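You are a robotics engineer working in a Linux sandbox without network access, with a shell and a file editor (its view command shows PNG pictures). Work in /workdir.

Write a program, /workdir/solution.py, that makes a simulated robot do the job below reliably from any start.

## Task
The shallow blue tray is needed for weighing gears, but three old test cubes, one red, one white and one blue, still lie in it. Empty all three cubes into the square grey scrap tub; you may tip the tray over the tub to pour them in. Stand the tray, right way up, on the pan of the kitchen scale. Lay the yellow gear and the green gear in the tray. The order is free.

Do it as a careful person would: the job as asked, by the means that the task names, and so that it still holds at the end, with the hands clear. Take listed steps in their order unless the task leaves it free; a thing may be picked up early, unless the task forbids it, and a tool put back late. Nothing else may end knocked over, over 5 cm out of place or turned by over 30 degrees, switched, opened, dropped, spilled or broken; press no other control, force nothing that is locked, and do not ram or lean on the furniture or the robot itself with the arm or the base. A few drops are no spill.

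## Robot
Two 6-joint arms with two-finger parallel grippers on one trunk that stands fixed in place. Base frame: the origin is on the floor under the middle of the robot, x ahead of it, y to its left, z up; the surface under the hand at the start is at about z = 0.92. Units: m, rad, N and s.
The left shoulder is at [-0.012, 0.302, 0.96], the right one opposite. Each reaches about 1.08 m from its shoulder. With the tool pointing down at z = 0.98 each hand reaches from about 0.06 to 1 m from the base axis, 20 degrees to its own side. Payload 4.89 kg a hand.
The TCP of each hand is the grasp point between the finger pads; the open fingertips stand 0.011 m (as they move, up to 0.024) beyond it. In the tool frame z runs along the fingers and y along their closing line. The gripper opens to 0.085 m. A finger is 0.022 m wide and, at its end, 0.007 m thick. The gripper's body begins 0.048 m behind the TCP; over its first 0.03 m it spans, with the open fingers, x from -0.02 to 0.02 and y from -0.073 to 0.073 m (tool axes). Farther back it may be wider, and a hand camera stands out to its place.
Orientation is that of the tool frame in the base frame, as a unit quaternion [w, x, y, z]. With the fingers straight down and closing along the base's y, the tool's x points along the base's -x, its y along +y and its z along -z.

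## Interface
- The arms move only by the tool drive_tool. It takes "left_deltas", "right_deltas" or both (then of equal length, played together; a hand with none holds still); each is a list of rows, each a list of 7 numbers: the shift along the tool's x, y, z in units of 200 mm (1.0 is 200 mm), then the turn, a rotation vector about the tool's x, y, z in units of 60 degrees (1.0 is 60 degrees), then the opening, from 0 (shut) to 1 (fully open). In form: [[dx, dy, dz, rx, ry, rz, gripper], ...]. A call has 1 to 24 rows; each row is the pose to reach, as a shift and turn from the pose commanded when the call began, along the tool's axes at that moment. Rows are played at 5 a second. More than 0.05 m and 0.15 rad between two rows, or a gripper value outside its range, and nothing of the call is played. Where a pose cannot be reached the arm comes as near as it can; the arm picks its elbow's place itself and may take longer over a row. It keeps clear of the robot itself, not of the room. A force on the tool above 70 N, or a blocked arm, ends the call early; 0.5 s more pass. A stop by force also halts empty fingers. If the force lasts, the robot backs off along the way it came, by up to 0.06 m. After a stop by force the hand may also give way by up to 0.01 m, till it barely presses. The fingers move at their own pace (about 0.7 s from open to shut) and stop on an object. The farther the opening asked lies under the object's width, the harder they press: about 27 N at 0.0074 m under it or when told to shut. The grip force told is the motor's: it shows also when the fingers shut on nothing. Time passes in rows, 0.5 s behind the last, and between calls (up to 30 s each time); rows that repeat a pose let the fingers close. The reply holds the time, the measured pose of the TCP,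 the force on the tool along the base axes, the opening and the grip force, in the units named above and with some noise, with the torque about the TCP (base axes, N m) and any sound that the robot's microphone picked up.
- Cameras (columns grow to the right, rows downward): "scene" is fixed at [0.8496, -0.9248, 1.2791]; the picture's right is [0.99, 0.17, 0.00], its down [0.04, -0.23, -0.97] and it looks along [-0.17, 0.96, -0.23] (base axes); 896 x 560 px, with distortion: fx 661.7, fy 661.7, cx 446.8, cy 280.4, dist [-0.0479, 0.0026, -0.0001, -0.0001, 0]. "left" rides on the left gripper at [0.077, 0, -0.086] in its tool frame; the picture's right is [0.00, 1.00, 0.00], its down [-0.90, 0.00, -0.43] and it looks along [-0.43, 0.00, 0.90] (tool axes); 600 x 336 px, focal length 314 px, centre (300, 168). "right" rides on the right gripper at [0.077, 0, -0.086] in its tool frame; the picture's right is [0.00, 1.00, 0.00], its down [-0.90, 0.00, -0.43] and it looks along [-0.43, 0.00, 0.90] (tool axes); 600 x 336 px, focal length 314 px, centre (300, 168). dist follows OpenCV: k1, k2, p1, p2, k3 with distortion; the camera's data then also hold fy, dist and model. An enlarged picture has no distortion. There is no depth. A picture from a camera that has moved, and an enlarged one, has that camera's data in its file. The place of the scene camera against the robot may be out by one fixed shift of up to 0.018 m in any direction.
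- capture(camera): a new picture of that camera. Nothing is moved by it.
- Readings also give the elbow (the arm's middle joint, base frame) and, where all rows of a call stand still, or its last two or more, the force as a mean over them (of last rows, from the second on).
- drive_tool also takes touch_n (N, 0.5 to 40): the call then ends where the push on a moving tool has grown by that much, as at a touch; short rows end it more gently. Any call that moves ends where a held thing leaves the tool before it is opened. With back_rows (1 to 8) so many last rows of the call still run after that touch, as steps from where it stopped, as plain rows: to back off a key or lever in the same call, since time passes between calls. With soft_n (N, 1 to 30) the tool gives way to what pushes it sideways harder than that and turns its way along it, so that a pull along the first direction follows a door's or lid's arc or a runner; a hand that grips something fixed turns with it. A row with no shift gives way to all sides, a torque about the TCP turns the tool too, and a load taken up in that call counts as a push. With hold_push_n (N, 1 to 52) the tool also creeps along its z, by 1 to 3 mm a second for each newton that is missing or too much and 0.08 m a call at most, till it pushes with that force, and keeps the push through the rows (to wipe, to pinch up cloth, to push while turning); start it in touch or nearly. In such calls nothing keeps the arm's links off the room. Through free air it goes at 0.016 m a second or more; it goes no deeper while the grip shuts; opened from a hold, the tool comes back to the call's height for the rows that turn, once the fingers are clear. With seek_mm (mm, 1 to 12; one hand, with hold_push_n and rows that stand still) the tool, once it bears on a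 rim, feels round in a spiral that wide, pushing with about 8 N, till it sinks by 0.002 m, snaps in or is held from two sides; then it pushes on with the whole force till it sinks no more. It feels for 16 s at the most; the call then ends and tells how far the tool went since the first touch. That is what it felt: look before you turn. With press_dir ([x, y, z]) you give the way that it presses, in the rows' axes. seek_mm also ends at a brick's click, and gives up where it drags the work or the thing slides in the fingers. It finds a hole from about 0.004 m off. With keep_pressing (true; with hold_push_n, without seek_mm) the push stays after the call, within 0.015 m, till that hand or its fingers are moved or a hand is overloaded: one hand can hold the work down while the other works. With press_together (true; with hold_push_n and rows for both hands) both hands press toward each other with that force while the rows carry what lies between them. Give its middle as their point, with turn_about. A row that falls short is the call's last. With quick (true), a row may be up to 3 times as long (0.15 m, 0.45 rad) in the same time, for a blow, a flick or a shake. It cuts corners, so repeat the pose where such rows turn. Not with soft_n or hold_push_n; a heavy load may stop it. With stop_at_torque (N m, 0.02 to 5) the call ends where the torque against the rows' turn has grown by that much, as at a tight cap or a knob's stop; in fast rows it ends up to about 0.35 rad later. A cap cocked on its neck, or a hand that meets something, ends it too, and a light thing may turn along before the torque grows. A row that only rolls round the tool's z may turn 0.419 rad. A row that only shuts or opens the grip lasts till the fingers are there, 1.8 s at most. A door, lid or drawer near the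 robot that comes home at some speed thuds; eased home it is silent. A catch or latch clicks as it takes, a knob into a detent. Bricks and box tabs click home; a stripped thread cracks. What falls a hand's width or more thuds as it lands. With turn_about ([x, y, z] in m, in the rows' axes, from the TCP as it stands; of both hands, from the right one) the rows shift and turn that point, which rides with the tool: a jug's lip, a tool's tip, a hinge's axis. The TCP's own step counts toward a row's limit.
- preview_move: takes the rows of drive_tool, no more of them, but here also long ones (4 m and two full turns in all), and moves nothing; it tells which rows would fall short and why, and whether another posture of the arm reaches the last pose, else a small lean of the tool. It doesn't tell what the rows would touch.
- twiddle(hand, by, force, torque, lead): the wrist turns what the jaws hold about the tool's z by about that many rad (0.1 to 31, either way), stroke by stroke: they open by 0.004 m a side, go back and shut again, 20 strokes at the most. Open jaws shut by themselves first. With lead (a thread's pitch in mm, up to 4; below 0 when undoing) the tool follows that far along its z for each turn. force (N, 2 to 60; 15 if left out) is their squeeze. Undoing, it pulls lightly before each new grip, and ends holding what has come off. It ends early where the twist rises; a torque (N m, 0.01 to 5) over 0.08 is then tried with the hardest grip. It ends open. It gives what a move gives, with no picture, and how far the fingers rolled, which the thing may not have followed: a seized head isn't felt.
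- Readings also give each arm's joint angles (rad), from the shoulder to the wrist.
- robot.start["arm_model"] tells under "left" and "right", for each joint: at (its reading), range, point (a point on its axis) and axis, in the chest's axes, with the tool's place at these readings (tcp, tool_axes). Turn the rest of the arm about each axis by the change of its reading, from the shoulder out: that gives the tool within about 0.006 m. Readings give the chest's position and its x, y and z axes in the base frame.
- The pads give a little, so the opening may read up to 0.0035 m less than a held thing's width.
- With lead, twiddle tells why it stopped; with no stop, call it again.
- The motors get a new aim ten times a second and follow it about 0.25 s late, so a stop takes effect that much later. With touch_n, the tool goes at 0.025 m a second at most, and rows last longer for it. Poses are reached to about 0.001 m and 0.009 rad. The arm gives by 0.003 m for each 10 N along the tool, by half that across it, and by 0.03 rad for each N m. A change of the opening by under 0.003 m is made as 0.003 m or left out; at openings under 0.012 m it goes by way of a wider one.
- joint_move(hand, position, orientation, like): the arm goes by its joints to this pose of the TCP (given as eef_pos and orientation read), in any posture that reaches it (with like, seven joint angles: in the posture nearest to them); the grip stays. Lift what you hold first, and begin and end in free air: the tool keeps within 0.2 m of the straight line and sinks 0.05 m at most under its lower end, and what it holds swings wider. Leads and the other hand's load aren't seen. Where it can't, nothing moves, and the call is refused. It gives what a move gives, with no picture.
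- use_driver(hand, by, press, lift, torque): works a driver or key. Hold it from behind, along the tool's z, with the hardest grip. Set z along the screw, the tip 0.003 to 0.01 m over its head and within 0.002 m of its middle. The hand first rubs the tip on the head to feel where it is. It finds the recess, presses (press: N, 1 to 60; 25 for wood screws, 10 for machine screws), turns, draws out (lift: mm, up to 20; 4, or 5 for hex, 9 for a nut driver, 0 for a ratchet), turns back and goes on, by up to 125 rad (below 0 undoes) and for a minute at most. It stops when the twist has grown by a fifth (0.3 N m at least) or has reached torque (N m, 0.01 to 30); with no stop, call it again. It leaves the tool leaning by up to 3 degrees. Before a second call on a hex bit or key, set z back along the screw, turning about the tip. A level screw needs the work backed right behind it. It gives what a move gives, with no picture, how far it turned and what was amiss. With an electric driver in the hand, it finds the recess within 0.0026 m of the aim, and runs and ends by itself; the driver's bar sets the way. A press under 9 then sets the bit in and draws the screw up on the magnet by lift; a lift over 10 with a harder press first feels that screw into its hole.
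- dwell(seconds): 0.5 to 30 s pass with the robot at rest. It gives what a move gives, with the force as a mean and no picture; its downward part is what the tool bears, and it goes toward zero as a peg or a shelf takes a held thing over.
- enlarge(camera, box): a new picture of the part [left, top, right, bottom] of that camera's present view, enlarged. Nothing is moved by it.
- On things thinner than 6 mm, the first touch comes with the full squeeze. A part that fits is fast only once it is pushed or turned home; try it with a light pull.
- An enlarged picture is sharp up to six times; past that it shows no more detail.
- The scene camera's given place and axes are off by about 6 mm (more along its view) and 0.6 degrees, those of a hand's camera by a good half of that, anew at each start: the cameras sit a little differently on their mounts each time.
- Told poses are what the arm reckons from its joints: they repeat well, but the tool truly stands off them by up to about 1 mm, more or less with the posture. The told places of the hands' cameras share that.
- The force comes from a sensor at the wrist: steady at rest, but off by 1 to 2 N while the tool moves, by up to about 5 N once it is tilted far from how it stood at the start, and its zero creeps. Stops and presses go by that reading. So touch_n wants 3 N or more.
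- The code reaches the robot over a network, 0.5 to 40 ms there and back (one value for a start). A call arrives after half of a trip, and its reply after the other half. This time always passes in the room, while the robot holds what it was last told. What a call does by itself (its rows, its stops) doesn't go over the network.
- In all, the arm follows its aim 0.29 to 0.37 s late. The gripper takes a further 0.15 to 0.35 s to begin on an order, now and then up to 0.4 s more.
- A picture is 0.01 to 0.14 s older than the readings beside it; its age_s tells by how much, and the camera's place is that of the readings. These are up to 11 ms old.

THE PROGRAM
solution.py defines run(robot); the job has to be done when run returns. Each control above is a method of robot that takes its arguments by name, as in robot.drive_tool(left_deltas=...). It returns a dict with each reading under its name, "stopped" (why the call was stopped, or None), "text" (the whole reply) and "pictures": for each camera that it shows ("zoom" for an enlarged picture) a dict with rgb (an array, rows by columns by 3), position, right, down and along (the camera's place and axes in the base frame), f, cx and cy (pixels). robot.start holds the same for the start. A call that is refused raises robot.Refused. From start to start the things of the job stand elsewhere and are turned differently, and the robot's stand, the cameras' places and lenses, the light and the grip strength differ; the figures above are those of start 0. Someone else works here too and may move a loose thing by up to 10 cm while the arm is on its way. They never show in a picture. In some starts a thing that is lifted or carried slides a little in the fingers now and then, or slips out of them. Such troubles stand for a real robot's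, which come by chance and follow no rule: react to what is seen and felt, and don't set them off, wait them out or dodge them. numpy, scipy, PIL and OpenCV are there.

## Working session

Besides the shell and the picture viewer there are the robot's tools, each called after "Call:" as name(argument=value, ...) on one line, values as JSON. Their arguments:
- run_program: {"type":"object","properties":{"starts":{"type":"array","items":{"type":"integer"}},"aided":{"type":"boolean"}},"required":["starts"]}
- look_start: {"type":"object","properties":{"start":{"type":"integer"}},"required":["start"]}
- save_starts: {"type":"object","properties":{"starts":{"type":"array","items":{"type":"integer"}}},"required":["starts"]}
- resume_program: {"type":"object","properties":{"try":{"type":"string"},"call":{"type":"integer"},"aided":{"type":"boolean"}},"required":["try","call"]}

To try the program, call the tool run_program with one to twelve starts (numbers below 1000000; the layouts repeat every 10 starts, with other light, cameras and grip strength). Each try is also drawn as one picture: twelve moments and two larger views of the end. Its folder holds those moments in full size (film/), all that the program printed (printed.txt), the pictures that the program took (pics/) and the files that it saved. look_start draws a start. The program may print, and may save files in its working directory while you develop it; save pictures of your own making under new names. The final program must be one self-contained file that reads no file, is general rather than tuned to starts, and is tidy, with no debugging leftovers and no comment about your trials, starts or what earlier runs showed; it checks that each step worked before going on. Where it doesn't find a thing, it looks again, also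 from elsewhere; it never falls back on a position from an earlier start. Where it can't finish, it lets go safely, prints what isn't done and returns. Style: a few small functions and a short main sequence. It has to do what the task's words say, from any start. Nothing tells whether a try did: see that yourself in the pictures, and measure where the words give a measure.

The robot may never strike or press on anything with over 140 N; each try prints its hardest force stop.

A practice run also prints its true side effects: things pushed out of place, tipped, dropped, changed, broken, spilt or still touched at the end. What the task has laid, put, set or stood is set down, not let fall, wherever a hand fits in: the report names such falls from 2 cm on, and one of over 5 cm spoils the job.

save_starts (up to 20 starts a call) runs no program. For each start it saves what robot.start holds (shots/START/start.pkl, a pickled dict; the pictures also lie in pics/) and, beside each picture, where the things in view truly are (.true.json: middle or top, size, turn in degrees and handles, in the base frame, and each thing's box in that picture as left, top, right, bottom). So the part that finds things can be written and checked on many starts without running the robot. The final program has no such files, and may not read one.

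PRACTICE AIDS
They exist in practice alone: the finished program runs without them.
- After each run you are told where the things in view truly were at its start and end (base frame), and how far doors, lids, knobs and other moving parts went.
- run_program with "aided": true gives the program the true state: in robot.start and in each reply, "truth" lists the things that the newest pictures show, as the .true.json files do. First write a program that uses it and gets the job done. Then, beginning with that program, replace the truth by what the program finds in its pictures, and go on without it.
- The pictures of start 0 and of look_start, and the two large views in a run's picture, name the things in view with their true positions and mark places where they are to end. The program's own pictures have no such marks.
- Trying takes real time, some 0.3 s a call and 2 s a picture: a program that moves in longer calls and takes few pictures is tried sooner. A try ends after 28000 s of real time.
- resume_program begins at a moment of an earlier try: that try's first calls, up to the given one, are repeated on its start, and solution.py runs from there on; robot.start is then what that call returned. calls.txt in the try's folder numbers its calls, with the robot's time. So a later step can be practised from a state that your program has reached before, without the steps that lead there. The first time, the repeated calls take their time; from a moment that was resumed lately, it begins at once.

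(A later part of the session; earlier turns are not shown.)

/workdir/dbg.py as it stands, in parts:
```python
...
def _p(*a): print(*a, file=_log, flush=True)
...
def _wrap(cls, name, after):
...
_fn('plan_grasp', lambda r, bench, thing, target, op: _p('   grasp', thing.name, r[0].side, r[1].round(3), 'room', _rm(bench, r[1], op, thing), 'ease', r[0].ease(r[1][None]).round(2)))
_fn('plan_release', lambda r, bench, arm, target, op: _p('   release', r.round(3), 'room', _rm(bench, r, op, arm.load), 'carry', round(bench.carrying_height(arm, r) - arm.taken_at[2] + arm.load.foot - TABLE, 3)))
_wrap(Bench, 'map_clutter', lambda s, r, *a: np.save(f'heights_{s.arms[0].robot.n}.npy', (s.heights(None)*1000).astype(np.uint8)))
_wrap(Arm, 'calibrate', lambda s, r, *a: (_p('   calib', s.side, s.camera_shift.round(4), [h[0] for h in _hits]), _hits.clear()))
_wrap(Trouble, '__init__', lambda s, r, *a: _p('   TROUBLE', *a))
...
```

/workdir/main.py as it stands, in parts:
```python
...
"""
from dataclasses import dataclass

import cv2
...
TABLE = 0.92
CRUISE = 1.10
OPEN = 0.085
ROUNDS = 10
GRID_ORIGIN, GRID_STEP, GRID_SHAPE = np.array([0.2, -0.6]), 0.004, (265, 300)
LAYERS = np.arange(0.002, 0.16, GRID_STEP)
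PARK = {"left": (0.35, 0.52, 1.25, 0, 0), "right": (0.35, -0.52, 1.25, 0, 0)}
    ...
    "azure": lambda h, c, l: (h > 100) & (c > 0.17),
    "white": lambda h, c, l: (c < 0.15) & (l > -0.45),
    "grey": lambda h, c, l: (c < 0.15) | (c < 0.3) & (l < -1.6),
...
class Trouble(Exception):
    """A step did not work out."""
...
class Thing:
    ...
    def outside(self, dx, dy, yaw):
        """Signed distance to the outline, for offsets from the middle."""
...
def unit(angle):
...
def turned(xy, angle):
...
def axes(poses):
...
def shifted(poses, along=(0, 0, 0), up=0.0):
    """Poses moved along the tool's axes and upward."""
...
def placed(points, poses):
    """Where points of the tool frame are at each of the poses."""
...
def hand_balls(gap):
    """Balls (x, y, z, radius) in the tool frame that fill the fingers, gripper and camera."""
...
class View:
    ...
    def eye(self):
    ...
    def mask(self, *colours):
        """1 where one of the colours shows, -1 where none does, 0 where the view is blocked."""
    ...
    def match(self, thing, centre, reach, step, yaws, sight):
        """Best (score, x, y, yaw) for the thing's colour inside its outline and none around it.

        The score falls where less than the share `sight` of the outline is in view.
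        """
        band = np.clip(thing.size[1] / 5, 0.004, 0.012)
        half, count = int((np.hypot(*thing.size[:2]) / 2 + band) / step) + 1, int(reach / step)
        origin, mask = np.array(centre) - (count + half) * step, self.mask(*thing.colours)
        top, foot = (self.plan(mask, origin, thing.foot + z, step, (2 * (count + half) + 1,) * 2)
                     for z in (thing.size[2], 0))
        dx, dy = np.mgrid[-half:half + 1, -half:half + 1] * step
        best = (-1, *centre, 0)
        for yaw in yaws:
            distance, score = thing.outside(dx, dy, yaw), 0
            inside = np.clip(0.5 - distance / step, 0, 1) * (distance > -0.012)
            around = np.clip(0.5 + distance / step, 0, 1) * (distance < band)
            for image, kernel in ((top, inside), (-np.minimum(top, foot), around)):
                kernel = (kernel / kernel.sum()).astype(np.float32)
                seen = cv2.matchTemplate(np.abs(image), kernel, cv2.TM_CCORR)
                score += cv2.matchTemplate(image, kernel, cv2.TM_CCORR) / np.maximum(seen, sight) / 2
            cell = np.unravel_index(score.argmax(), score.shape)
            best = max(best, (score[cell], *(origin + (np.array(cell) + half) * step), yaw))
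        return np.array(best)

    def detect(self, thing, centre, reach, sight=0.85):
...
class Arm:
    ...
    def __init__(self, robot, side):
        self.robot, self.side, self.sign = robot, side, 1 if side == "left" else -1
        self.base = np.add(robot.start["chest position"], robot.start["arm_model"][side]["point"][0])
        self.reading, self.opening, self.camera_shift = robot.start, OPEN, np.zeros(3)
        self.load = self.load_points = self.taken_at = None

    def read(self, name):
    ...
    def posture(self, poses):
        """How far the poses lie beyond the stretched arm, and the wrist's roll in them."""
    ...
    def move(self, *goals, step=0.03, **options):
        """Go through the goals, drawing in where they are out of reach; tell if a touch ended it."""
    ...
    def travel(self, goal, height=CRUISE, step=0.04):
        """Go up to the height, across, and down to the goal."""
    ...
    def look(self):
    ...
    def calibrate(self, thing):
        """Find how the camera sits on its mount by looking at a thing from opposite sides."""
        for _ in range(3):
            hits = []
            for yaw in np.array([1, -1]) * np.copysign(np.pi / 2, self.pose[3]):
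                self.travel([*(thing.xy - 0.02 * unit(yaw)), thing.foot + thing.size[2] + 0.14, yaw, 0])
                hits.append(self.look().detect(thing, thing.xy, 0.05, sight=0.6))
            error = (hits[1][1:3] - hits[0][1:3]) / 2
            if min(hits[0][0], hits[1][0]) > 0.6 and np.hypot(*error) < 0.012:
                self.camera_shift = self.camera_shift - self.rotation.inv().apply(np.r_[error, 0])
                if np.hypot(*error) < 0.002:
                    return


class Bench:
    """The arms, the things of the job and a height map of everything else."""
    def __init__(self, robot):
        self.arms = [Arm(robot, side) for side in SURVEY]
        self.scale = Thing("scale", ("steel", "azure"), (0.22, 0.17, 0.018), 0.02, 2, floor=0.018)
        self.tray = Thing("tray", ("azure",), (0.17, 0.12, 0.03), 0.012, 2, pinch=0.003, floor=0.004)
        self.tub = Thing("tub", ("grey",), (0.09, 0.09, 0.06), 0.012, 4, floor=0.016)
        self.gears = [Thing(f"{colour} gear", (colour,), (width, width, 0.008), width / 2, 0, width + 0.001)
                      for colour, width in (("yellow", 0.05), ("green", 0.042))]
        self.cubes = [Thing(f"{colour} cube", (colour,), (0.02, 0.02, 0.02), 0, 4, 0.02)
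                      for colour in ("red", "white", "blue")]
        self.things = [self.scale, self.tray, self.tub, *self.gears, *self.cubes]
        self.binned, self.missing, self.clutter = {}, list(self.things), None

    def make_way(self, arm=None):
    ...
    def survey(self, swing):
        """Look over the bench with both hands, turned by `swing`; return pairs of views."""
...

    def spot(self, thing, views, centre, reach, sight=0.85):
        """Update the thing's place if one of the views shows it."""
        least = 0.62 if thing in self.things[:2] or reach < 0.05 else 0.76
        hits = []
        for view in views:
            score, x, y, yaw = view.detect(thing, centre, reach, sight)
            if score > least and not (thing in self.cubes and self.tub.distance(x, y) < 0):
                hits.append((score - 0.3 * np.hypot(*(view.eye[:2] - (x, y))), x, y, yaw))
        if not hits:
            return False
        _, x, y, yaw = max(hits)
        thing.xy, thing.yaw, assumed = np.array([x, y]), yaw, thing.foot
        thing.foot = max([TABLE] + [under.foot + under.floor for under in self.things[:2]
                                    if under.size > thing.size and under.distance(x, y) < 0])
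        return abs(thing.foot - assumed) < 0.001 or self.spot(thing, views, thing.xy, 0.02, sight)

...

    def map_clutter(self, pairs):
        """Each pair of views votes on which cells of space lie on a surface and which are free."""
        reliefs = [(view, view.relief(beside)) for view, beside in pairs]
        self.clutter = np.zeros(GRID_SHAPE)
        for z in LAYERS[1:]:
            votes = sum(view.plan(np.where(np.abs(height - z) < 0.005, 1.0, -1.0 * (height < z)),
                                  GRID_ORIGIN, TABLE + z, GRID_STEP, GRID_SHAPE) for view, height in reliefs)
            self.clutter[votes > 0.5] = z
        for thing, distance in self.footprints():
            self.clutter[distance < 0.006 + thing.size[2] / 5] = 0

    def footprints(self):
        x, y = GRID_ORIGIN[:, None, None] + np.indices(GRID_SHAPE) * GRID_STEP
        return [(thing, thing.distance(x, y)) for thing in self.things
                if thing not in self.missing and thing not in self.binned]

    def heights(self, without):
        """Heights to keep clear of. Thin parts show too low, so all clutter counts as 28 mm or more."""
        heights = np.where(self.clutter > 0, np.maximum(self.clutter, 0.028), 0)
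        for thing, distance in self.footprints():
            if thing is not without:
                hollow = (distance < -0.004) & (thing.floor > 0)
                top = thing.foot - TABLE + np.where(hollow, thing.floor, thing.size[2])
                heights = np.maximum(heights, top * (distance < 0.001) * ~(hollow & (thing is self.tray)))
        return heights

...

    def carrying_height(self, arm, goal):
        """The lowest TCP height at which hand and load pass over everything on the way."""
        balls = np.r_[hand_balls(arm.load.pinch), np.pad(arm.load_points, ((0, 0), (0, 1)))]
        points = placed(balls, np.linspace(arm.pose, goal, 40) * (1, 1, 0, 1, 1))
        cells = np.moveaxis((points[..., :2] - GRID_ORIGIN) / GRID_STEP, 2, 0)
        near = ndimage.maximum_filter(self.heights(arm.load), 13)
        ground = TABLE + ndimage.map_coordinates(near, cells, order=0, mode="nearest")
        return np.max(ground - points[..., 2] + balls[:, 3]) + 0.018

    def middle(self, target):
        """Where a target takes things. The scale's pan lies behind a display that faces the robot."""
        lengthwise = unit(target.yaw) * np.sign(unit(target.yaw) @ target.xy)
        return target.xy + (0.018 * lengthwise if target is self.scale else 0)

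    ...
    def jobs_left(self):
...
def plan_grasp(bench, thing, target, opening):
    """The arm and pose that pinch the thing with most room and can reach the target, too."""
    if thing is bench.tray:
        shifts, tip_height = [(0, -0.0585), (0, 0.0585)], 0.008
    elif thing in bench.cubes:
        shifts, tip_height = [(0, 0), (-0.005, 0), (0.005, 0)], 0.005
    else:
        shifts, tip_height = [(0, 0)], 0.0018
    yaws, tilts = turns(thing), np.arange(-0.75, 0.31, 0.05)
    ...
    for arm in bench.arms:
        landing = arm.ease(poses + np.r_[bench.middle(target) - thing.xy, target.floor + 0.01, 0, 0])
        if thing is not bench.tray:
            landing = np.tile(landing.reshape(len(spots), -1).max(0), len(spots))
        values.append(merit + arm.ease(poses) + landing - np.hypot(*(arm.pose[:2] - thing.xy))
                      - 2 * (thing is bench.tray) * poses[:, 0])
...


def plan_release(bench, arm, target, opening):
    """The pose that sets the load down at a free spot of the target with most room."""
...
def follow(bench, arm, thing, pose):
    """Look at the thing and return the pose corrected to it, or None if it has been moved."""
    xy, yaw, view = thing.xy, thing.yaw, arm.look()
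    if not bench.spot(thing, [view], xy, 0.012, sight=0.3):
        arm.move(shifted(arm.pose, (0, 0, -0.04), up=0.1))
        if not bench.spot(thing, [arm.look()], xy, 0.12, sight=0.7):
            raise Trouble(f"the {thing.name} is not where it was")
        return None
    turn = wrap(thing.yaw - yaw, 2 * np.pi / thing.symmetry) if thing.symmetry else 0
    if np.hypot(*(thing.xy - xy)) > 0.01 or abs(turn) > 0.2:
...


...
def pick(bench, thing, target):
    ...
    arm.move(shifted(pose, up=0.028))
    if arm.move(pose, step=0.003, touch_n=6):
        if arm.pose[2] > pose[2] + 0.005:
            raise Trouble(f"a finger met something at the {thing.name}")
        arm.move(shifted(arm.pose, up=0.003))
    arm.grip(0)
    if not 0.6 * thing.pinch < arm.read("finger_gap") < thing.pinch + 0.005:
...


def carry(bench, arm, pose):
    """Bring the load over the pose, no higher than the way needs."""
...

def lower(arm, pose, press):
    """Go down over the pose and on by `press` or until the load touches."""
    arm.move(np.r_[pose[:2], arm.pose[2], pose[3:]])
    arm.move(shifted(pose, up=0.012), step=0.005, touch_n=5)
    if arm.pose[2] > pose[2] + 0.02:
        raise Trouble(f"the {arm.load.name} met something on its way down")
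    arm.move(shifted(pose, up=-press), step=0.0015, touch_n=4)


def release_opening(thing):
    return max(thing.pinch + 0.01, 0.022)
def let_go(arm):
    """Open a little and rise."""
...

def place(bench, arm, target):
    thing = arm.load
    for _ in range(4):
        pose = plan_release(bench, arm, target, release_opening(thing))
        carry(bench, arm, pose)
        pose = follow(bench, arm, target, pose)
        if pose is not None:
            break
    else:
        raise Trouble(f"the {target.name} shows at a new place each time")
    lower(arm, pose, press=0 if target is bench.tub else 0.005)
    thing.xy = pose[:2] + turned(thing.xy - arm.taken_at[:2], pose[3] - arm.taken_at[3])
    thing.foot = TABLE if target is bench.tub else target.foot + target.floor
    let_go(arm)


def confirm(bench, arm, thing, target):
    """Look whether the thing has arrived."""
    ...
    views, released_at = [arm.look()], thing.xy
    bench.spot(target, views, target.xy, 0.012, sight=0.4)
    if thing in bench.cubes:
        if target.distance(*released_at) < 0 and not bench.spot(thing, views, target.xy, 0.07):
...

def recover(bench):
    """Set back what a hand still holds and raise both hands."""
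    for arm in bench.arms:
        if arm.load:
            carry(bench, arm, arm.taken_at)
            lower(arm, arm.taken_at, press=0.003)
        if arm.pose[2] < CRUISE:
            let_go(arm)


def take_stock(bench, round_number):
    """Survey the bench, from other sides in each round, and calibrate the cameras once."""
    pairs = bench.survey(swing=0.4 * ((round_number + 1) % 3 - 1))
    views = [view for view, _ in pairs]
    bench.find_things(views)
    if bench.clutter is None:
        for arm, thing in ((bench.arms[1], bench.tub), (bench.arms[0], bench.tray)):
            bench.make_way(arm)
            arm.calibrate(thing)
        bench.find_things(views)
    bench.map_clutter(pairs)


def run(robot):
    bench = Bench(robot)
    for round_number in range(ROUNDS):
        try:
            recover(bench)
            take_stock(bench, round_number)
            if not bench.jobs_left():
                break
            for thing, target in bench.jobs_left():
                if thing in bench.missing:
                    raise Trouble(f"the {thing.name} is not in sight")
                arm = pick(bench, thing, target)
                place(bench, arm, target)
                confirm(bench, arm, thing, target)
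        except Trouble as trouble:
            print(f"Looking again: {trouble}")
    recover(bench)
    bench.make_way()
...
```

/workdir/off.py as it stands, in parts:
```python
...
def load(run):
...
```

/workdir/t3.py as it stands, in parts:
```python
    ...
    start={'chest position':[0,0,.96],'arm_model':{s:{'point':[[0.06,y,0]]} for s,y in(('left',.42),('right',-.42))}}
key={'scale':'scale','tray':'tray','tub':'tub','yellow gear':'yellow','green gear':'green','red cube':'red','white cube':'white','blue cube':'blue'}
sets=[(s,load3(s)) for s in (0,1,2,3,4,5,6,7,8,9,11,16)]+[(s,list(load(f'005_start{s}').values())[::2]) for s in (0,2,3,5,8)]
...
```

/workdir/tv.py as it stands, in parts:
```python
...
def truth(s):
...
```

```bash
cd /workdir; python lg.py 007_start1 66 76 full | grep -E "pic|spot" | cut -c1-100;  python lg.py 007_start1 244 254 full | cut -c1-330; cat > mk.py <<'E'
import sys
from off import *
# mk.py RUN n:colour ... -> picture and colour mask side by side
run=sys.argv[1]; ims=[]; V={}
for a in sys.argv[2:]:
    if ':' not in a: run=a; continue
    n,c=a.split(':')
    if run not in V: V[run]=load(run)
    v=V[run][int(n)]; im=np.ascontiguousarray(v.rgb[:,:,::-1]); m=v.mask(*c.split(','))
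    ov=im//2; ov[m>0]=(255,255,255); ov[m==0]=(120,0,120); cv2.putText(im,a,(5,20),0,.7,(0,0,255),2)
    ims.append(np.hstack([im,ov]))
cv2.imwrite('v/h.png',np.vstack(ims))
E
python mk.py 007_start1 73:white 007_start9 95:grey 78:grey 007_start3 146:steel,azure || grep capture runs/007_start3/log.txt | cut -c1-20 | tr '\n' ' '
```

```text
#68 pic cube(.521,.096,.946,-106)
 spot tub True .91 [.512 .1 ] err [ 1. -.] views 1 foot .92
 spot red cube False .59 [.522 .0727] err views 1 foot .92
#70 pic 
 spot white cube True .97 [ .617 -.225] err [ 2. -.] views 1 foot .924
#72 pic 
 spot white cube False .45 [ .6165 -.2301] err views 1 foot .924
#74 pic 
 spot white cube True .94 [ .617 -.225] err [ 2. -.] views 1 foot .924
#76 pic 
 spot white cube True .96 [ .617 -.225] err [2. .] views 1 foot .924
#244 t368.9 r rows2 g.72 [.9926, -.0283, .9816] gap .0612 F [-.7, 1.5, .8]
#245 pic 
 spot green gear True .9 [ 1.004 -.016] err [ . -2.] views 1 foot .92
#246 t369.8 r rows1 g.72 [1.0002, -.0214, .9739] gap .0612 F [-1.0, 1.4, -.1]
#247 t372.5 r rows10 g.72 touch [.9998, -.0214, .9462] gap .0612 F [-.9, 1.6, .2]
#248 t374.4 r rows3 g.00 [.9997, -.0214, .9463] gap .0441 F [-.7, 1.8, .3]
 release [ .585 -.158 .95 -.698 -.752] room -.76 carry .096
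#249 t377.6 r rows9 g.00 [.9977, -.0216, 1.0412] gap .0441 F [-.4, 1.6, -.1]
#250 t379.9 r rows20 g.00 [.8307, -.0769, 1.0425] gap .0 F [.0, 1.5, .5] STOP:stopped in row 9 (right hand): the held thing left the tool; the commanded pose is now the measured one stopped in row 9 (right hand)=the held thing left the tool; the commanded pose
 TROUBLE the green gear slipped out of the fingers
#251 t381.5 r rows3 g.14 [.8307, -.077, 1.0427] gap .012 F [-1.0, 2.3, 1.8]
#252 t383.6 r rows7 g.14 [.8286, -.1041, 1.1512] gap .012 F [-.8, 2.5, 1.1]
#253 t388.9 r rows18 g1.00 [.4805, -.2202, 1.2511] gap .0852 F [.5, .5, .1]
#254 pic gear.044(.749,-.04,.928,126)
#3 capture {'camera' #5 capture {'camera' #7 capture {'camera' #9 capture {'camera' #11 capture {'camera #13 capture {'camera #15 capture {'camera #17 capture {'camera #20 capture {'camera #22 capture {'camera #24 capture {'camera #26 capture {'camera #28 capture {'camera #30 capture {'camera #32 capture {'camera #35 capture {'camera #37 capture {'camera #40 capture {'camera #43 capture {'camera #46 capture {'camera #48 capture {'camera #51 capture {'camera #53 capture {'camera #55 capture {'camera #61 capture {'camera #68 capture {'camera #70 capture {'camera #72 capture {'camera #78 capture {'camera #85 capture {'camera #87 capture {'camera #89 capture {'camera #91 capture {'camera #97 capture {'camera #104 capture {'camer #106 capture {'camer #108 capture {'camer #114 capture {'camer #121 capture {'camer #123 capture {'camer #125 capture {'camer #131 capture {'camer #138 capture {'camer #140 capture {'camer #142 capture {'camer #148 capture {'camer #157 capture {'camer #159 capture {'camer #161 capture {'camer #163 capture {'camer #165 capture {'camer #167 capture {'camer #169 capture {'camer #171 capture {'camer #174 capture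 {'camer #176 capture {'camer #178 capture {'camer #180 capture {'camer #182 capture {'camer #184 capture {'camer #186 capture {'camer #188 capture {'camer #194 capture {'camer #201 capture {'camer #206 capture {'camer #208 capture {'camer #210 capture {'camer #212 capture {'camer #214 capture {'camer #216 capture {'camer #218 capture {'camer #220 capture {'camer #223 capture {'camer #225 capture {'camer #227 capture {'camer #229 capture {'camer #231 capture {'camer #233 capture {'camer Traceback (most recent call last):
  File "/workdir/mk.py", line 9, in <module>
    v=V[run][int(n)]; im=np.ascontiguousarray(v.rgb[:,:,::-1]); m=v.mask(*c.split(','))
      ~~~~~~^^^^^^^^
KeyError: 73
```

```bash
cd /workdir; python mk.py 007_start1 72:white 007_start9 95:grey 78:grey 007_start3 148:steel,azure; python - <<'E'
from off import *
v=load('007_start1')[72]
print([np.percentile(t[165:195,285:315],[10,50,90]).round(2) for t in v.tones])
E
```

```text
[array([-72.36, -53.38, 105.68]), array([0.03, 0.04, 0.05]), array([-0.52, -0.49, -0.4 ])]
```

View /workdir/v/h.png

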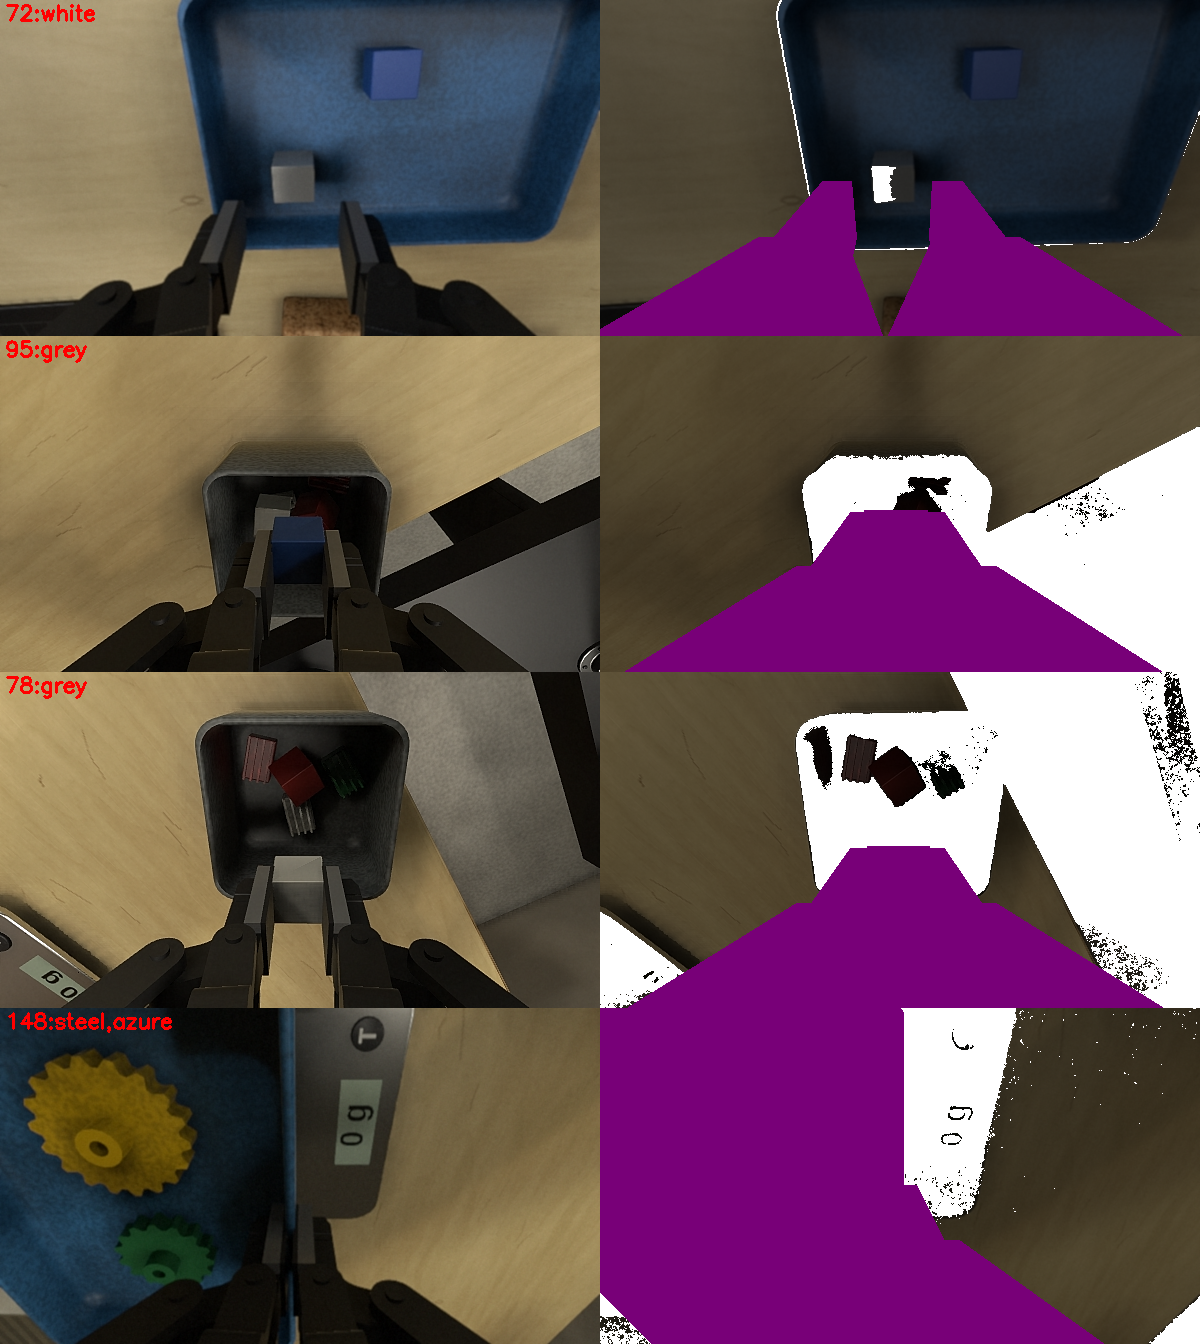

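```bash
cd /workdir; cp main.py main_v2.py; python - <<'E'
s=open('main.py').read()
def rep(a,b,n=1):
    global s
    assert s.count(a)>=1,a
    s=s.replace(a,b)
def cut(a,b,new):
    global s
    i=s.index(a); j=s.index(b,i) if b else len(s)
    s=s[:i]+new+s[j:]
rep("ROUNDS = 10","ROUNDS = 16")
rep("(c < 0.15) & (l > -0.45)","(c < 0.15) & (l > -1)")
rep("from dataclasses import dataclass\n","from contextlib import suppress\nfrom dataclasses import dataclass\n")
rep('''        best = (-1, *centre, 0)
        for yaw in yaws:
            distance, score = thing.outside(dx, dy, yaw), 0
''','''        best, remote = (-1, *centre, 0), np.hypot(*np.mgrid[-count:count + 1, -count:count + 1]) / count
        for yaw in yaws:
            distance, score = thing.outside(dx, dy, yaw), -0.03 * remote
''')
cut("    def spot(self","    def map_clutter",'''    def level(self, thing):
        """Height of what the thing stands on. On clutter it errs low, for the fingers to feel."""
        for under in (self.tray, self.scale):
            if under.size > thing.size and under.distance(*thing.xy) < 0:
                return under.foot + under.floor
        ground = np.median(self.clutter[thing.distance(*GRID) < 0])
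        return TABLE + (ground - 0.005 if ground > 0.02 and thing.pinch else 0)

    def spot(self, thing, views, centre, reach, sight=0.85):
        """Update the thing's place, from the steepest of the views that show it well."""
        hits = np.array([(*view.detect(thing, centre, reach, sight), *view.eye[:2]) for view in views])
        if thing in self.cubes:
            hits[self.tub.distance(*hits[:, 1:3].T) < 0, 0] = 0
        best = hits[hits[:, 0].argmax()]
        if best[0] < (0.6 if thing in (self.scale, self.tray) or reach < 0.05 else 0.74):
            return False
        hits = hits[(hits[:, 0] > best[0] - 0.15) & (np.hypot(*(hits - best).T[1:3]) < 0.03)]
        best = hits[np.hypot(*(hits[:, 1:3] - hits[:, 4:]).T).argmin()]
        thing.xy, thing.yaw = best[1:3], best[3]
        return True

    def locate(self, thing, views, centre, reach):
        """Spot the thing and, if it stands at another level than before, spot it again there."""
        if not self.spot(thing, views, centre, reach):
            return False
        before, thing.foot = thing.foot, self.level(thing)
        return thing.foot == before or self.spot(thing, views, thing.xy, 0.03)

    def find_things(self, views):
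        self.missing = [thing for thing in self.things if thing not in self.binned]
        for thing in list(self.missing):
            if thing not in self.cubes:
                found = self.locate(thing, views, (0.72, 0), 0.5)
            else:
                found = self.locate(thing, views, self.tray.xy, 0.08)
                if not found and thing.xy is not None:
                    found = self.locate(thing, views, thing.xy, 0.2)
                    if not found and self.tub.distance(*thing.xy) < 0.05:
                        self.binned[thing], found = thing.xy - self.tub.xy, True
            if found:
                self.missing.remove(thing)
            elif thing.floor:
                raise Trouble(f"the {thing.name} is not in sight")

''')
rep("LAYERS = ","GRID = GRID_ORIGIN[:, None, None] + np.indices(GRID_SHAPE) * GRID_STEP\nLAYERS = ")
rep("list(self.things), None\n","list(self.things), np.zeros(GRID_SHAPE)\n        self.calibrated = False\n")
cut("        for thing, distance in self.footprints():\n            self.clutter","    def heights",'''        for thing, distance in self.footprints():
            ground = np.median(self.clutter[np.abs(distance - 0.012) < 0.004])
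            self.clutter[distance < 0.006 + thing.size[2] / 5] = ground * (ground > 0.02)

    def footprints(self):
        return [(thing, thing.distance(*GRID)) for thing in self.things
                if thing not in self.missing and thing not in self.binned]

''')
cut("    def carrying_height","    def middle",'''    def route(self, arm, goal):
        """A way to a pose over the goal that keeps the load low and off tall things."""
        balls = np.r_[hand_balls(arm.load.pinch), np.pad(arm.load_points, ((0, 0), (0, 1)))]
        ground = TABLE + np.maximum(ndimage.maximum_filter(self.heights(arm.load), 13), 0.014)
        progress, routes = np.linspace(0, np.pi, 24), []
        for bow, wave in np.mgrid[-0.16:0.16:9j, -0.06:0.06:5j].reshape(2, -1).T:
            path = np.linspace(arm.pose, goal, len(progress)) * (1, 1, 0, 1, 1)
            path[:, 1] += bow * np.sin(progress) + wave * np.sin(2 * progress)
            points = placed(balls, path)
            cells = np.moveaxis((points[..., :2] - GRID_ORIGIN) / GRID_STEP, 2, 0)
            under = ndimage.map_coordinates(ground, cells, order=0, mode="nearest")
            path[:, 2] = np.max(under - points[..., 2] + balls[:, 3], axis=1) + 0.018
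            path[:, 2] = ndimage.maximum_filter1d(path[:, 2], 3)
            risk = 0.3 + ((path[1:, 2] + points[0, -2, 2] - TABLE) / 0.05) ** 2
            strain = np.maximum(arm.posture(path)[0], 0).sum()
            routes.append((risk @ np.hypot(*np.diff(path[:, :2].T)) + 20 * strain, path))
        return min(routes, key=lambda route: route[0])[1]

''')
rep("target.floor + 0.01, 0, 0]","target.floor + 0.04, 0, 0]")
rep("- np.hypot(*(arm.pose[:2] - thing.xy))","- 0.5 * np.hypot(*(arm.pose[:2] - thing.xy))")
rep('''    xy, yaw, view = thing.xy, thing.yaw, arm.look()
    if not bench.spot(thing, [view], xy, 0.012, sight=0.3):
''','''    xy, yaw = thing.xy, thing.yaw
    if not bench.spot(thing, [arm.look()], xy, 0.012, sight=0.3):
''')
rep('''is not where it was")
        return None
''','''is not where it was")
''')
rep('''    if arm.move(pose, step=0.003, touch_n=6):
        if arm.pose[2] > pose[2] + 0.005:
            raise Trouble(f"a finger met something at the {thing.name}")
        arm.move(shifted(arm.pose, up=0.003))
''','''    if arm.move(pose, step=0.003, touch_n=6):
        arm.move(shifted(arm.pose, up=0.002))
        thing.foot += arm.pose[2] - pose[2]
''')
cut("def carry(","def release_opening",'''def lower(arm, pose, press):
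    """Go down to the pose and on by `press`, or until the load touches; tell if it got there."""
    arm.move(np.r_[pose[:2], arm.pose[2], pose[3:]])
    if not arm.move(shifted(pose, up=0.012), step=0.004, touch_n=4):
        arm.move(shifted(pose, up=-press), step=0.0015, touch_n=4)
    return arm.pose[2] < pose[2] + 0.026


''')
cut("def place(","def confirm",'''def place(bench, arm, target):
    thing = arm.load
    pose = plan_release(bench, arm, target, release_opening(thing))
    arm.move(*bench.route(arm, pose), step=0.02)
    if arm.look().match(target, target.xy, 0.006, 0.002, [target.yaw], sight=0.3)[0] < 0.5:
        raise Trouble(f"the {target.name} is not where it was")
    if not lower(arm, pose, press=0 if target is bench.tub else 0.006):
        raise Trouble(f"the {thing.name} met something on its way down")
    thing.xy = pose[:2] + turned(thing.xy - arm.taken_at[:2], pose[3] - arm.taken_at[3])
    thing.foot = TABLE if target is bench.tub else target.foot + target.floor
    let_go(arm)


''')
rep('''    bench.spot(target, views, target.xy, 0.012, sight=0.4)
''','''    if not bench.spot(target, views, target.xy, 0.012, sight=0.4):
        raise Trouble(f"the {target.name} is not where it was")
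''')
cut("def recover(",None,'''def recover(bench):
    """Set back what a hand still holds and raise both hands."""
    for arm in bench.arms:
        if arm.load:
            arm.move(*bench.route(arm, arm.taken_at), step=0.02)
            lower(arm, arm.taken_at, press=0.003)
        if arm.pose[2] < CRUISE:
            let_go(arm)


def take_stock(bench, round_number):
    """Survey the bench, from other sides in each round, and calibrate the cameras once."""
    pairs = bench.survey(swing=0.4 * ((round_number + 1) % 3 - 1))
    views = [view for view, _ in pairs]
    bench.find_things(views)
    if not bench.calibrated:
        for arm, thing in ((bench.arms[1], bench.tub), (bench.arms[0], bench.tray)):
            bench.make_way(arm)
            arm.calibrate(thing)
        bench.calibrated = True
        bench.find_things(views)
    bench.map_clutter(pairs)


def fill(bench, target):
    """Bring everything that is still due to the target."""
    for thing in [thing for thing, due in bench.jobs_left() if due is target]:
        if thing in bench.missing:
            raise Trouble(f"the {thing.name} is not in sight")
        arm = pick(bench, thing, target)
        place(bench, arm, target)
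        confirm(bench, arm, thing, target)


def run(robot):
    bench = Bench(robot)
    for round_number in range(ROUNDS):
        try:
            recover(bench)
            take_stock(bench, round_number)
            if not bench.jobs_left():
                break
            fill(bench, target=bench.jobs_left()[0][1])
        except Trouble as trouble:
            print(f"Looking again: {trouble}")
    with suppress(Trouble):
        recover(bench)
        bench.make_way()
    for thing, target in bench.jobs_left():
        print(f"Not done: the {thing.name} is not at the {target.name}.")
''')
open('main.py','w').write(s)
d=open('dbg.py').read()
d=d.replace(""", 'carry', round(bench.carrying_height(arm, r) - arm.taken_at[2] + arm.load.foot - TABLE, 3)))""","""))
_wrap(Bench, 'route', lambda s, r, arm, goal: _p('   route mm', ((r[::2, 2] - arm.taken_at[2] + arm.load.foot - TABLE) * 1e3).astype(int), 'bow', ((r[:, 1] - np.linspace(r[0, 1], r[-1, 1], len(r)))[[6, 12, 18]] * 100).astype(int)))
_wrap(View, 'match', lambda s, r, thing, c, reach, step, yaws, sight: step == 0.002 and reach == 0.006 and _p('   verify', thing.name, r[0].round(2)))""").replace("[h[0] for h in _hits]","np.round([h[0] for h in _hits], 2)")
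open('dbg.py','w').write(d)
E
cat > t5.py <<'E'
# offline: every survey of the given runs -> find_things errors against the truth
from off import *
import sys,time
from tv import truth
class Rb:
    start={'chest position':[0,0,.96],'arm_model':{s:{'point':[[0.06,y,0]]} for s,y in(('left',.42),('right',-.42))}}
key={'scale':'scale','tray':'tray','tub':'tub','yellow gear':'yellow','green gear':'green','red cube':'red','white cube':'white','blue cube':'blue'}
for run in sys.argv[1:]:
    V=load(run); vs=list(V.values()); sh={v.rec['side']:v.rec['shift'] for v in vs}
    for v in vs: v.arm.camera_shift=sh[v.rec['side']]
    B=M.Bench(Rb()); T=truth(int(run.split('start')[1])%10); t0=time.time()
    B.find_things(vs[:14:2]); B.map_clutter(list(zip(vs[:14:2],vs[1:14:2])))
    print(run[4:],' '.join(f"{t.name[:3]}{((t.xy-T[key[t.name]][:2])*1e3).round().astype(int)}".replace('  ',' ') for t in B.things),[t.name for t in B.missing],round(time.time()-t0))
    pickle.dump(dict(things=[(t.xy,t.yaw,t.foot) for t in B.things],clutter=B.clutter),open(f'v/{run}.pkl','wb'))
E
python t5.py 006_start0 006_start2 007_start{1,3,4,5,6,7,8,9}
```

```text
start0 sca[-2 -2] tra[-1 -2] tub[-2 -3] yel[-1 -1] gre[-6 -4] red[-2 -1] whi[ 0 -1] blu[ 0 -1] [] 8
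start2 sca[ 1 -2] tra[2 1] tub[-4 -5] yel[5 2] gre[-1 1] red[2 1] whi[3 0] blu[ -3 -12] [] 7
start1 sca[3 0] tra[ 0 -1] tub[ 2 -1] yel[ 4 -2] gre[-1 -2] red[ 2 -1] whi[ 4 -2] blu[ 2 -1] [] 7
start3 sca[-3 -2] tra[0 0] tub[-1 -1] yel[0 0] gre[-3 -1] red[0 0] whi[-2 -4] blu[0 1] [] 7
start4 sca[1 0] tra[-1 0] tub[ 1 -2] yel[1 0] gre[-5 0] red[ 0 -1] whi[1 0] blu[ 1 -1] [] 7
start5 sca[ 1 -1] tra[ 1 -1] tub[ 1 -3] yel[ 0 -3] gre[-3 -2] red[ 0 -2] whi[ 2 -1] blu[2 1] [] 7
start6 sca[ 3 -2] tra[2 1] tub[ 3 -2] yel[1 3] gre[1 1] red[2 2] whi[-4 4] blu[4 0] [] 7
start7 sca[ 0 -3] tra[1 0] tub[0 0] yel[ 0 -1] gre[-2 -1] red[ 0 -1] whi[ 2 -1] blu[0 1] [] 7
start8 sca[0 0] tra[1 1] tub[0 1] yel[1 0] gre[0 1] red[1 0] whi[ 2 -1] blu[-1 3] [] 7
start9 sca[-1 1] tra[0 1] tub[1 0] yel[0 0] gre[-6 1] red[0 0] whi[0 0] blu[0 1] [] 7
```

```bash
cd /workdir; python - <<'E'
s=open('main.py').read()
def rep(a,b):
    global s
    assert s.count(a)==1,a
    s=s.replace(a,b)
rep('''        for _ in range(3):
            hits = []
            for yaw in np.array([1, -1]) * np.copysign(np.pi / 2, self.pose[3]):
                self.travel([*(thing.xy - 0.02 * unit(yaw)), thing.foot + thing.size[2] + 0.14, yaw, 0])
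                hits.append(self.look().detect(thing, thing.xy, 0.05, sight=0.6))
''','''        for _ in range(3):
            views = []
            for yaw in np.array([1, -1]) * np.copysign(np.pi / 2, self.pose[3]):
                self.travel([*(thing.xy - 0.02 * unit(yaw)), thing.foot + thing.size[2] + 0.14, yaw, 0])
                views.append(self.look())
            hits = [view.detect(thing, thing.xy, 0.05, sight=0.6) for view in views]
''')
rep('''                if np.hypot(*error) < 0.002:
                    return
''','''                if np.hypot(*error) < 0.002:
                    break
        return views
''')
rep("            arm.calibrate(thing)\n","            views += arm.calibrate(thing)\n")
open('main.py','w').write(s)
E
cat > t6.py <<'E'
from off import *
import sys,time
class Rb:
    start={'chest position':[0,0,.96],'arm_model':{s:{'point':[[0.06,y,0]]} for s,y in(('left',.42),('right',-.42))}}
class A(M.Arm):
    pose=None
ims=[]
for run in sys.argv[1:]:
    B=M.Bench(Rb()); d=pickle.load(open(f'v/{run}.pkl','rb')); B.clutter=d['clutter']; B.missing=[]
    for t,(xy,yaw,foot) in zip(B.things,d['things']): t.xy,t.yaw,t.foot=xy,yaw,foot
    B.arms=[A(Rb(),s) for s in M.SURVEY]
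    for a in B.arms: a.pose=np.array(M.PARK[a.side],float)
    im=cv2.resize(cv2.applyColorMap((B.heights(None)/0.13*255).clip(0,255).astype(np.uint8),cv2.COLORMAP_TURBO),None,fx=2,fy=2,interpolation=0); line=run[4:]
    for th,tg in B.jobs_left():
        arm,p=M.plan_grasp(B,th,tg,th.pinch+(.026 if th is B.tray else .018))
        for a in B.arms: a.pose=np.array(M.PARK[a.side],float)
        arm.pose=p; arm.load,arm.taken_at=th,p; arm.load_points=M.axes(p).inv().apply(th.points()-p[:3])
        q=M.plan_release(B,arm,tg,M.release_opening(th)); r=B.route(arm,q); h=r[:,2]-p[2]+th.foot-.92
        line+=f' |{arm.side[0]} y{p[3]:.1f} t{p[4]:.2f} h{h.mean()*1e3:.0f}/{h.max()*1e3:.0f}'
        c=r[:,:2]+[M.turned(th.xy-p[:2],y-p[3]) for y in r[:,3]]
        cv2.polylines(im,[((c-M.GRID_ORIGIN)/M.GRID_STEP*2)[:,::-1].astype(np.int32)],False,(255,255,255),1)
        th.xy=c[-1]; arm.pose=q
        if tg is B.tub: B.binned[th]=th.xy-tg.xy
        else: th.foot=tg.foot+tg.floor
    print(line); ims.append(im[::-1,::-1][:,60:540])
cv2.imwrite('v/h.png',np.vstack([np.hstack(ims[i:i+4]) for i in range(0,8,4)]))
E
python t6.py 006_start0 006_start2 007_start{1,3,4,6,7,9}
```

```text
start0 |r y-0.0 t0.00 h59/78 |r y0.1 t0.00 h62/78 |r y0.0 t0.00 h61/78 |r y0.3 t0.05 h48/48 |r y2.8 t-0.75 h47/48 |l y-1.6 t0.00 h53/78
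start2 |r y0.0 t0.00 h68/78 |r y0.0 t0.00 h60/78 |r y0.0 t0.00 h55/78 |r y-2.8 t-0.60 h50/56 |l y0.2 t0.10 h57/96 |l y-1.6 t0.00 h60/78
start1 |r y0.0 t0.00 h52/78 |r y0.0 t0.00 h56/78 |r y-0.0 t0.00 h56/78 |r y2.6 t-0.70 h47/48 |r y-2.6 t-0.65 h48/52 |l y-1.6 t0.00 h39/46
start3 |r y0.1 t0.00 h66/78 |r y1.5 t0.00 h57/78 |r y0.0 t0.00 h62/78 |r y-1.4 t0.00 h47/48 |r y0.3 t0.15 h48/52 |l y-1.6 t0.00 h60/78
start4 |r y-0.0 t0.00 h48/78 |r y-0.0 t0.00 h55/78 |r y0.2 t0.00 h48/78 |r y-0.9 t0.00 h50/52 |r y-2.6 t-0.60 h48/52 |l y-1.6 t0.00 h50/56
start6 |l y0.0 t0.00 h52/78 |l y-0.0 t0.00 h55/78 |l y0.0 t0.00 h54/78 |r y-0.9 t0.00 h49/52 |r y-2.3 t-0.35 h48/52 |l y-1.6 t0.00 h61/88
start7 |r y-0.0 t0.00 h59/78 |r y0.0 t0.00 h59/78 |r y-0.0 t-0.05 h53/78 |r y3.0 t-0.40 h49/52 |r y1.2 t0.20 h49/52 |l y-1.6 t0.00 h56/78
start9 |r y-0.0 t0.00 h50/78 |r y0.0 t0.00 h54/78 |r y-0.0 t0.00 h54/78 |r y0.3 t0.00 h48/48 |r y-2.6 t-0.55 h47/52 |l y-1.6 t0.00 h43/46
```

View /workdir/v/h.png

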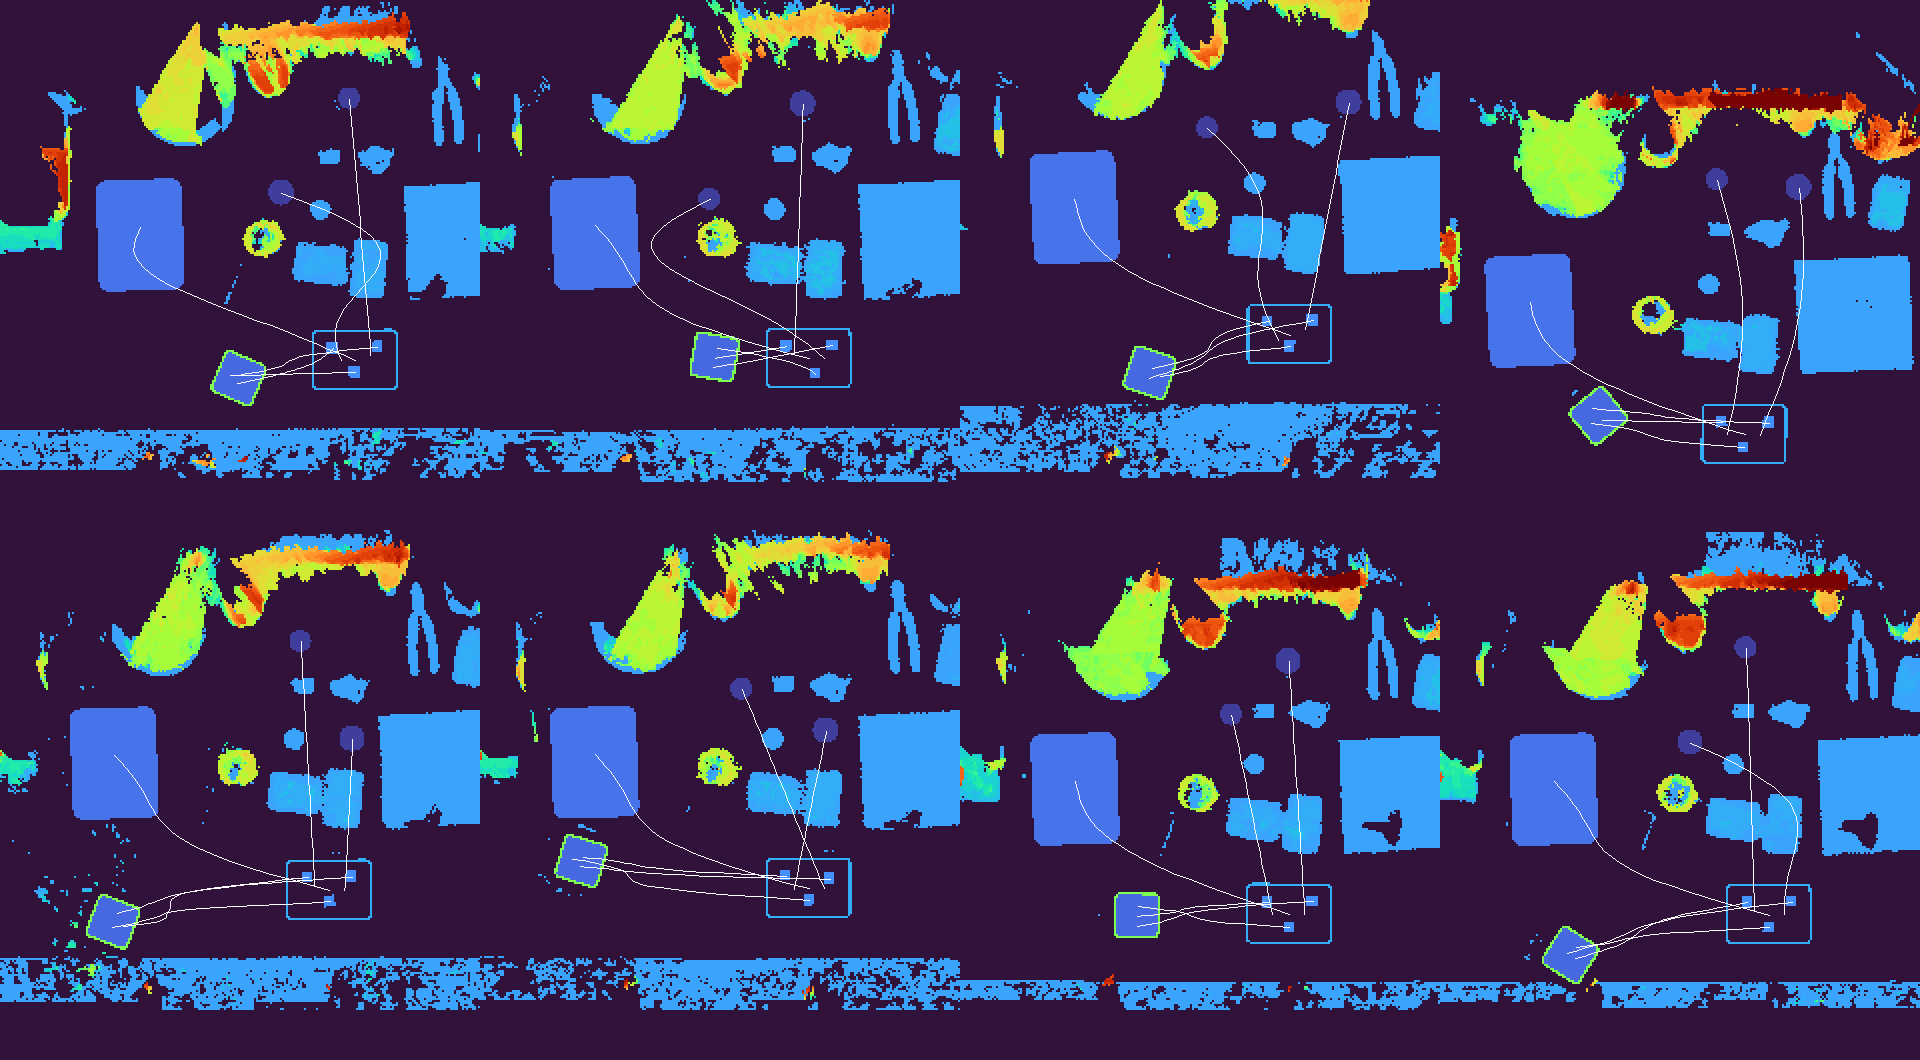

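```bash
cd /workdir; python - <<'E'
s=open('main.py').read()
a="            self.clutter[votes > 0.5] = z\n"
assert a in s
s=s.replace(a,a+"        self.clutter = ndimage.median_filter(self.clutter, 3)\n")
open('main.py','w').write(s)
E
cat main.py dbg.py > solution.py
cat > rep.py <<'E'
# summary of aided runs: end state from the last truth seen, weakest scores, troubles, moves by others
import sys,glob,re,pickle,numpy as np
for d in sorted(glob.glob(f'runs/{sys.argv[1]}_*')):
    L=open(d+'/log.txt').read().split('\n'); lo={}
    for l in L:
        m=re.match(r'   spot (\w+)( \w+)? True ([\d.]+) .*views (\d+)',l)
        if m: k=m.group(1)[:3]+('*' if m.group(4)!='1' else ''); lo[k]=min(lo.get(k,1),float(m.group(3)))
        m=re.match(r'   verify (\w+) ([-\d.]+)',l)
        if m: k='v'+m.group(1)[:3]; lo[k]=min(lo.get(k,1),float(m.group(2)))
    err=max([np.abs(np.array(re.findall(r'-?\d+\.',m.group(1)),float)).max() for l in L if (m:=re.search(r'err \[(.*?)\] views 1 ',l))] or [0])
    F=max(abs(float(m.group(1))) for l in L if (m:=re.search(r' F \[.*?, .*?, (.*?)\]',l)))
    out=f"{d[9:]} grasps {sum('   grasp' in l for l in L)} err {err:.0f} F {F:.0f} low "+' '.join(f'{k}{v:.2f}'.replace('0.','.') for k,v in lo.items() if v<0.8)
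    vs=pickle.load(open(d+'/views.pkl','rb'))[-14:]; T={}
    for v in vs:
        for t in v['truth'] or []:
            if t['name']=='test cube': T.setdefault('cubes',set()).add(tuple(t['centre']))
            elif t['name']=='gear' and t['size'][0]>.04: T[t['size'][0]]=t
            elif 'centre' in t or t['name']=='kitchen scale pan': T[t['name']]=t
    if T:
        tub,tray=T['scrap tub']['centre'],T['parts tray']['centre']; pan=T.get('kitchen scale pan',{'top':[np.nan]*3})['top']
        out+=f" | cubes {[(int(np.hypot(c[0]-tub[0],c[1]-tub[1])*1e3),int(c[2]*1e3-920)) for c in T.get('cubes',[])]} tray {(np.subtract(tray,pan)*1e3).round().astype(int)} gears {[(int(T[k]['centre'][2]*1e3-920),T[k]['tilt']) for k in (.052,.044) if k in T]}"
    print(out)
    for l in L:
        if 'TROUBLE' in l: print('     ',l.strip()[:120])
E
```

```text
(no output)
```

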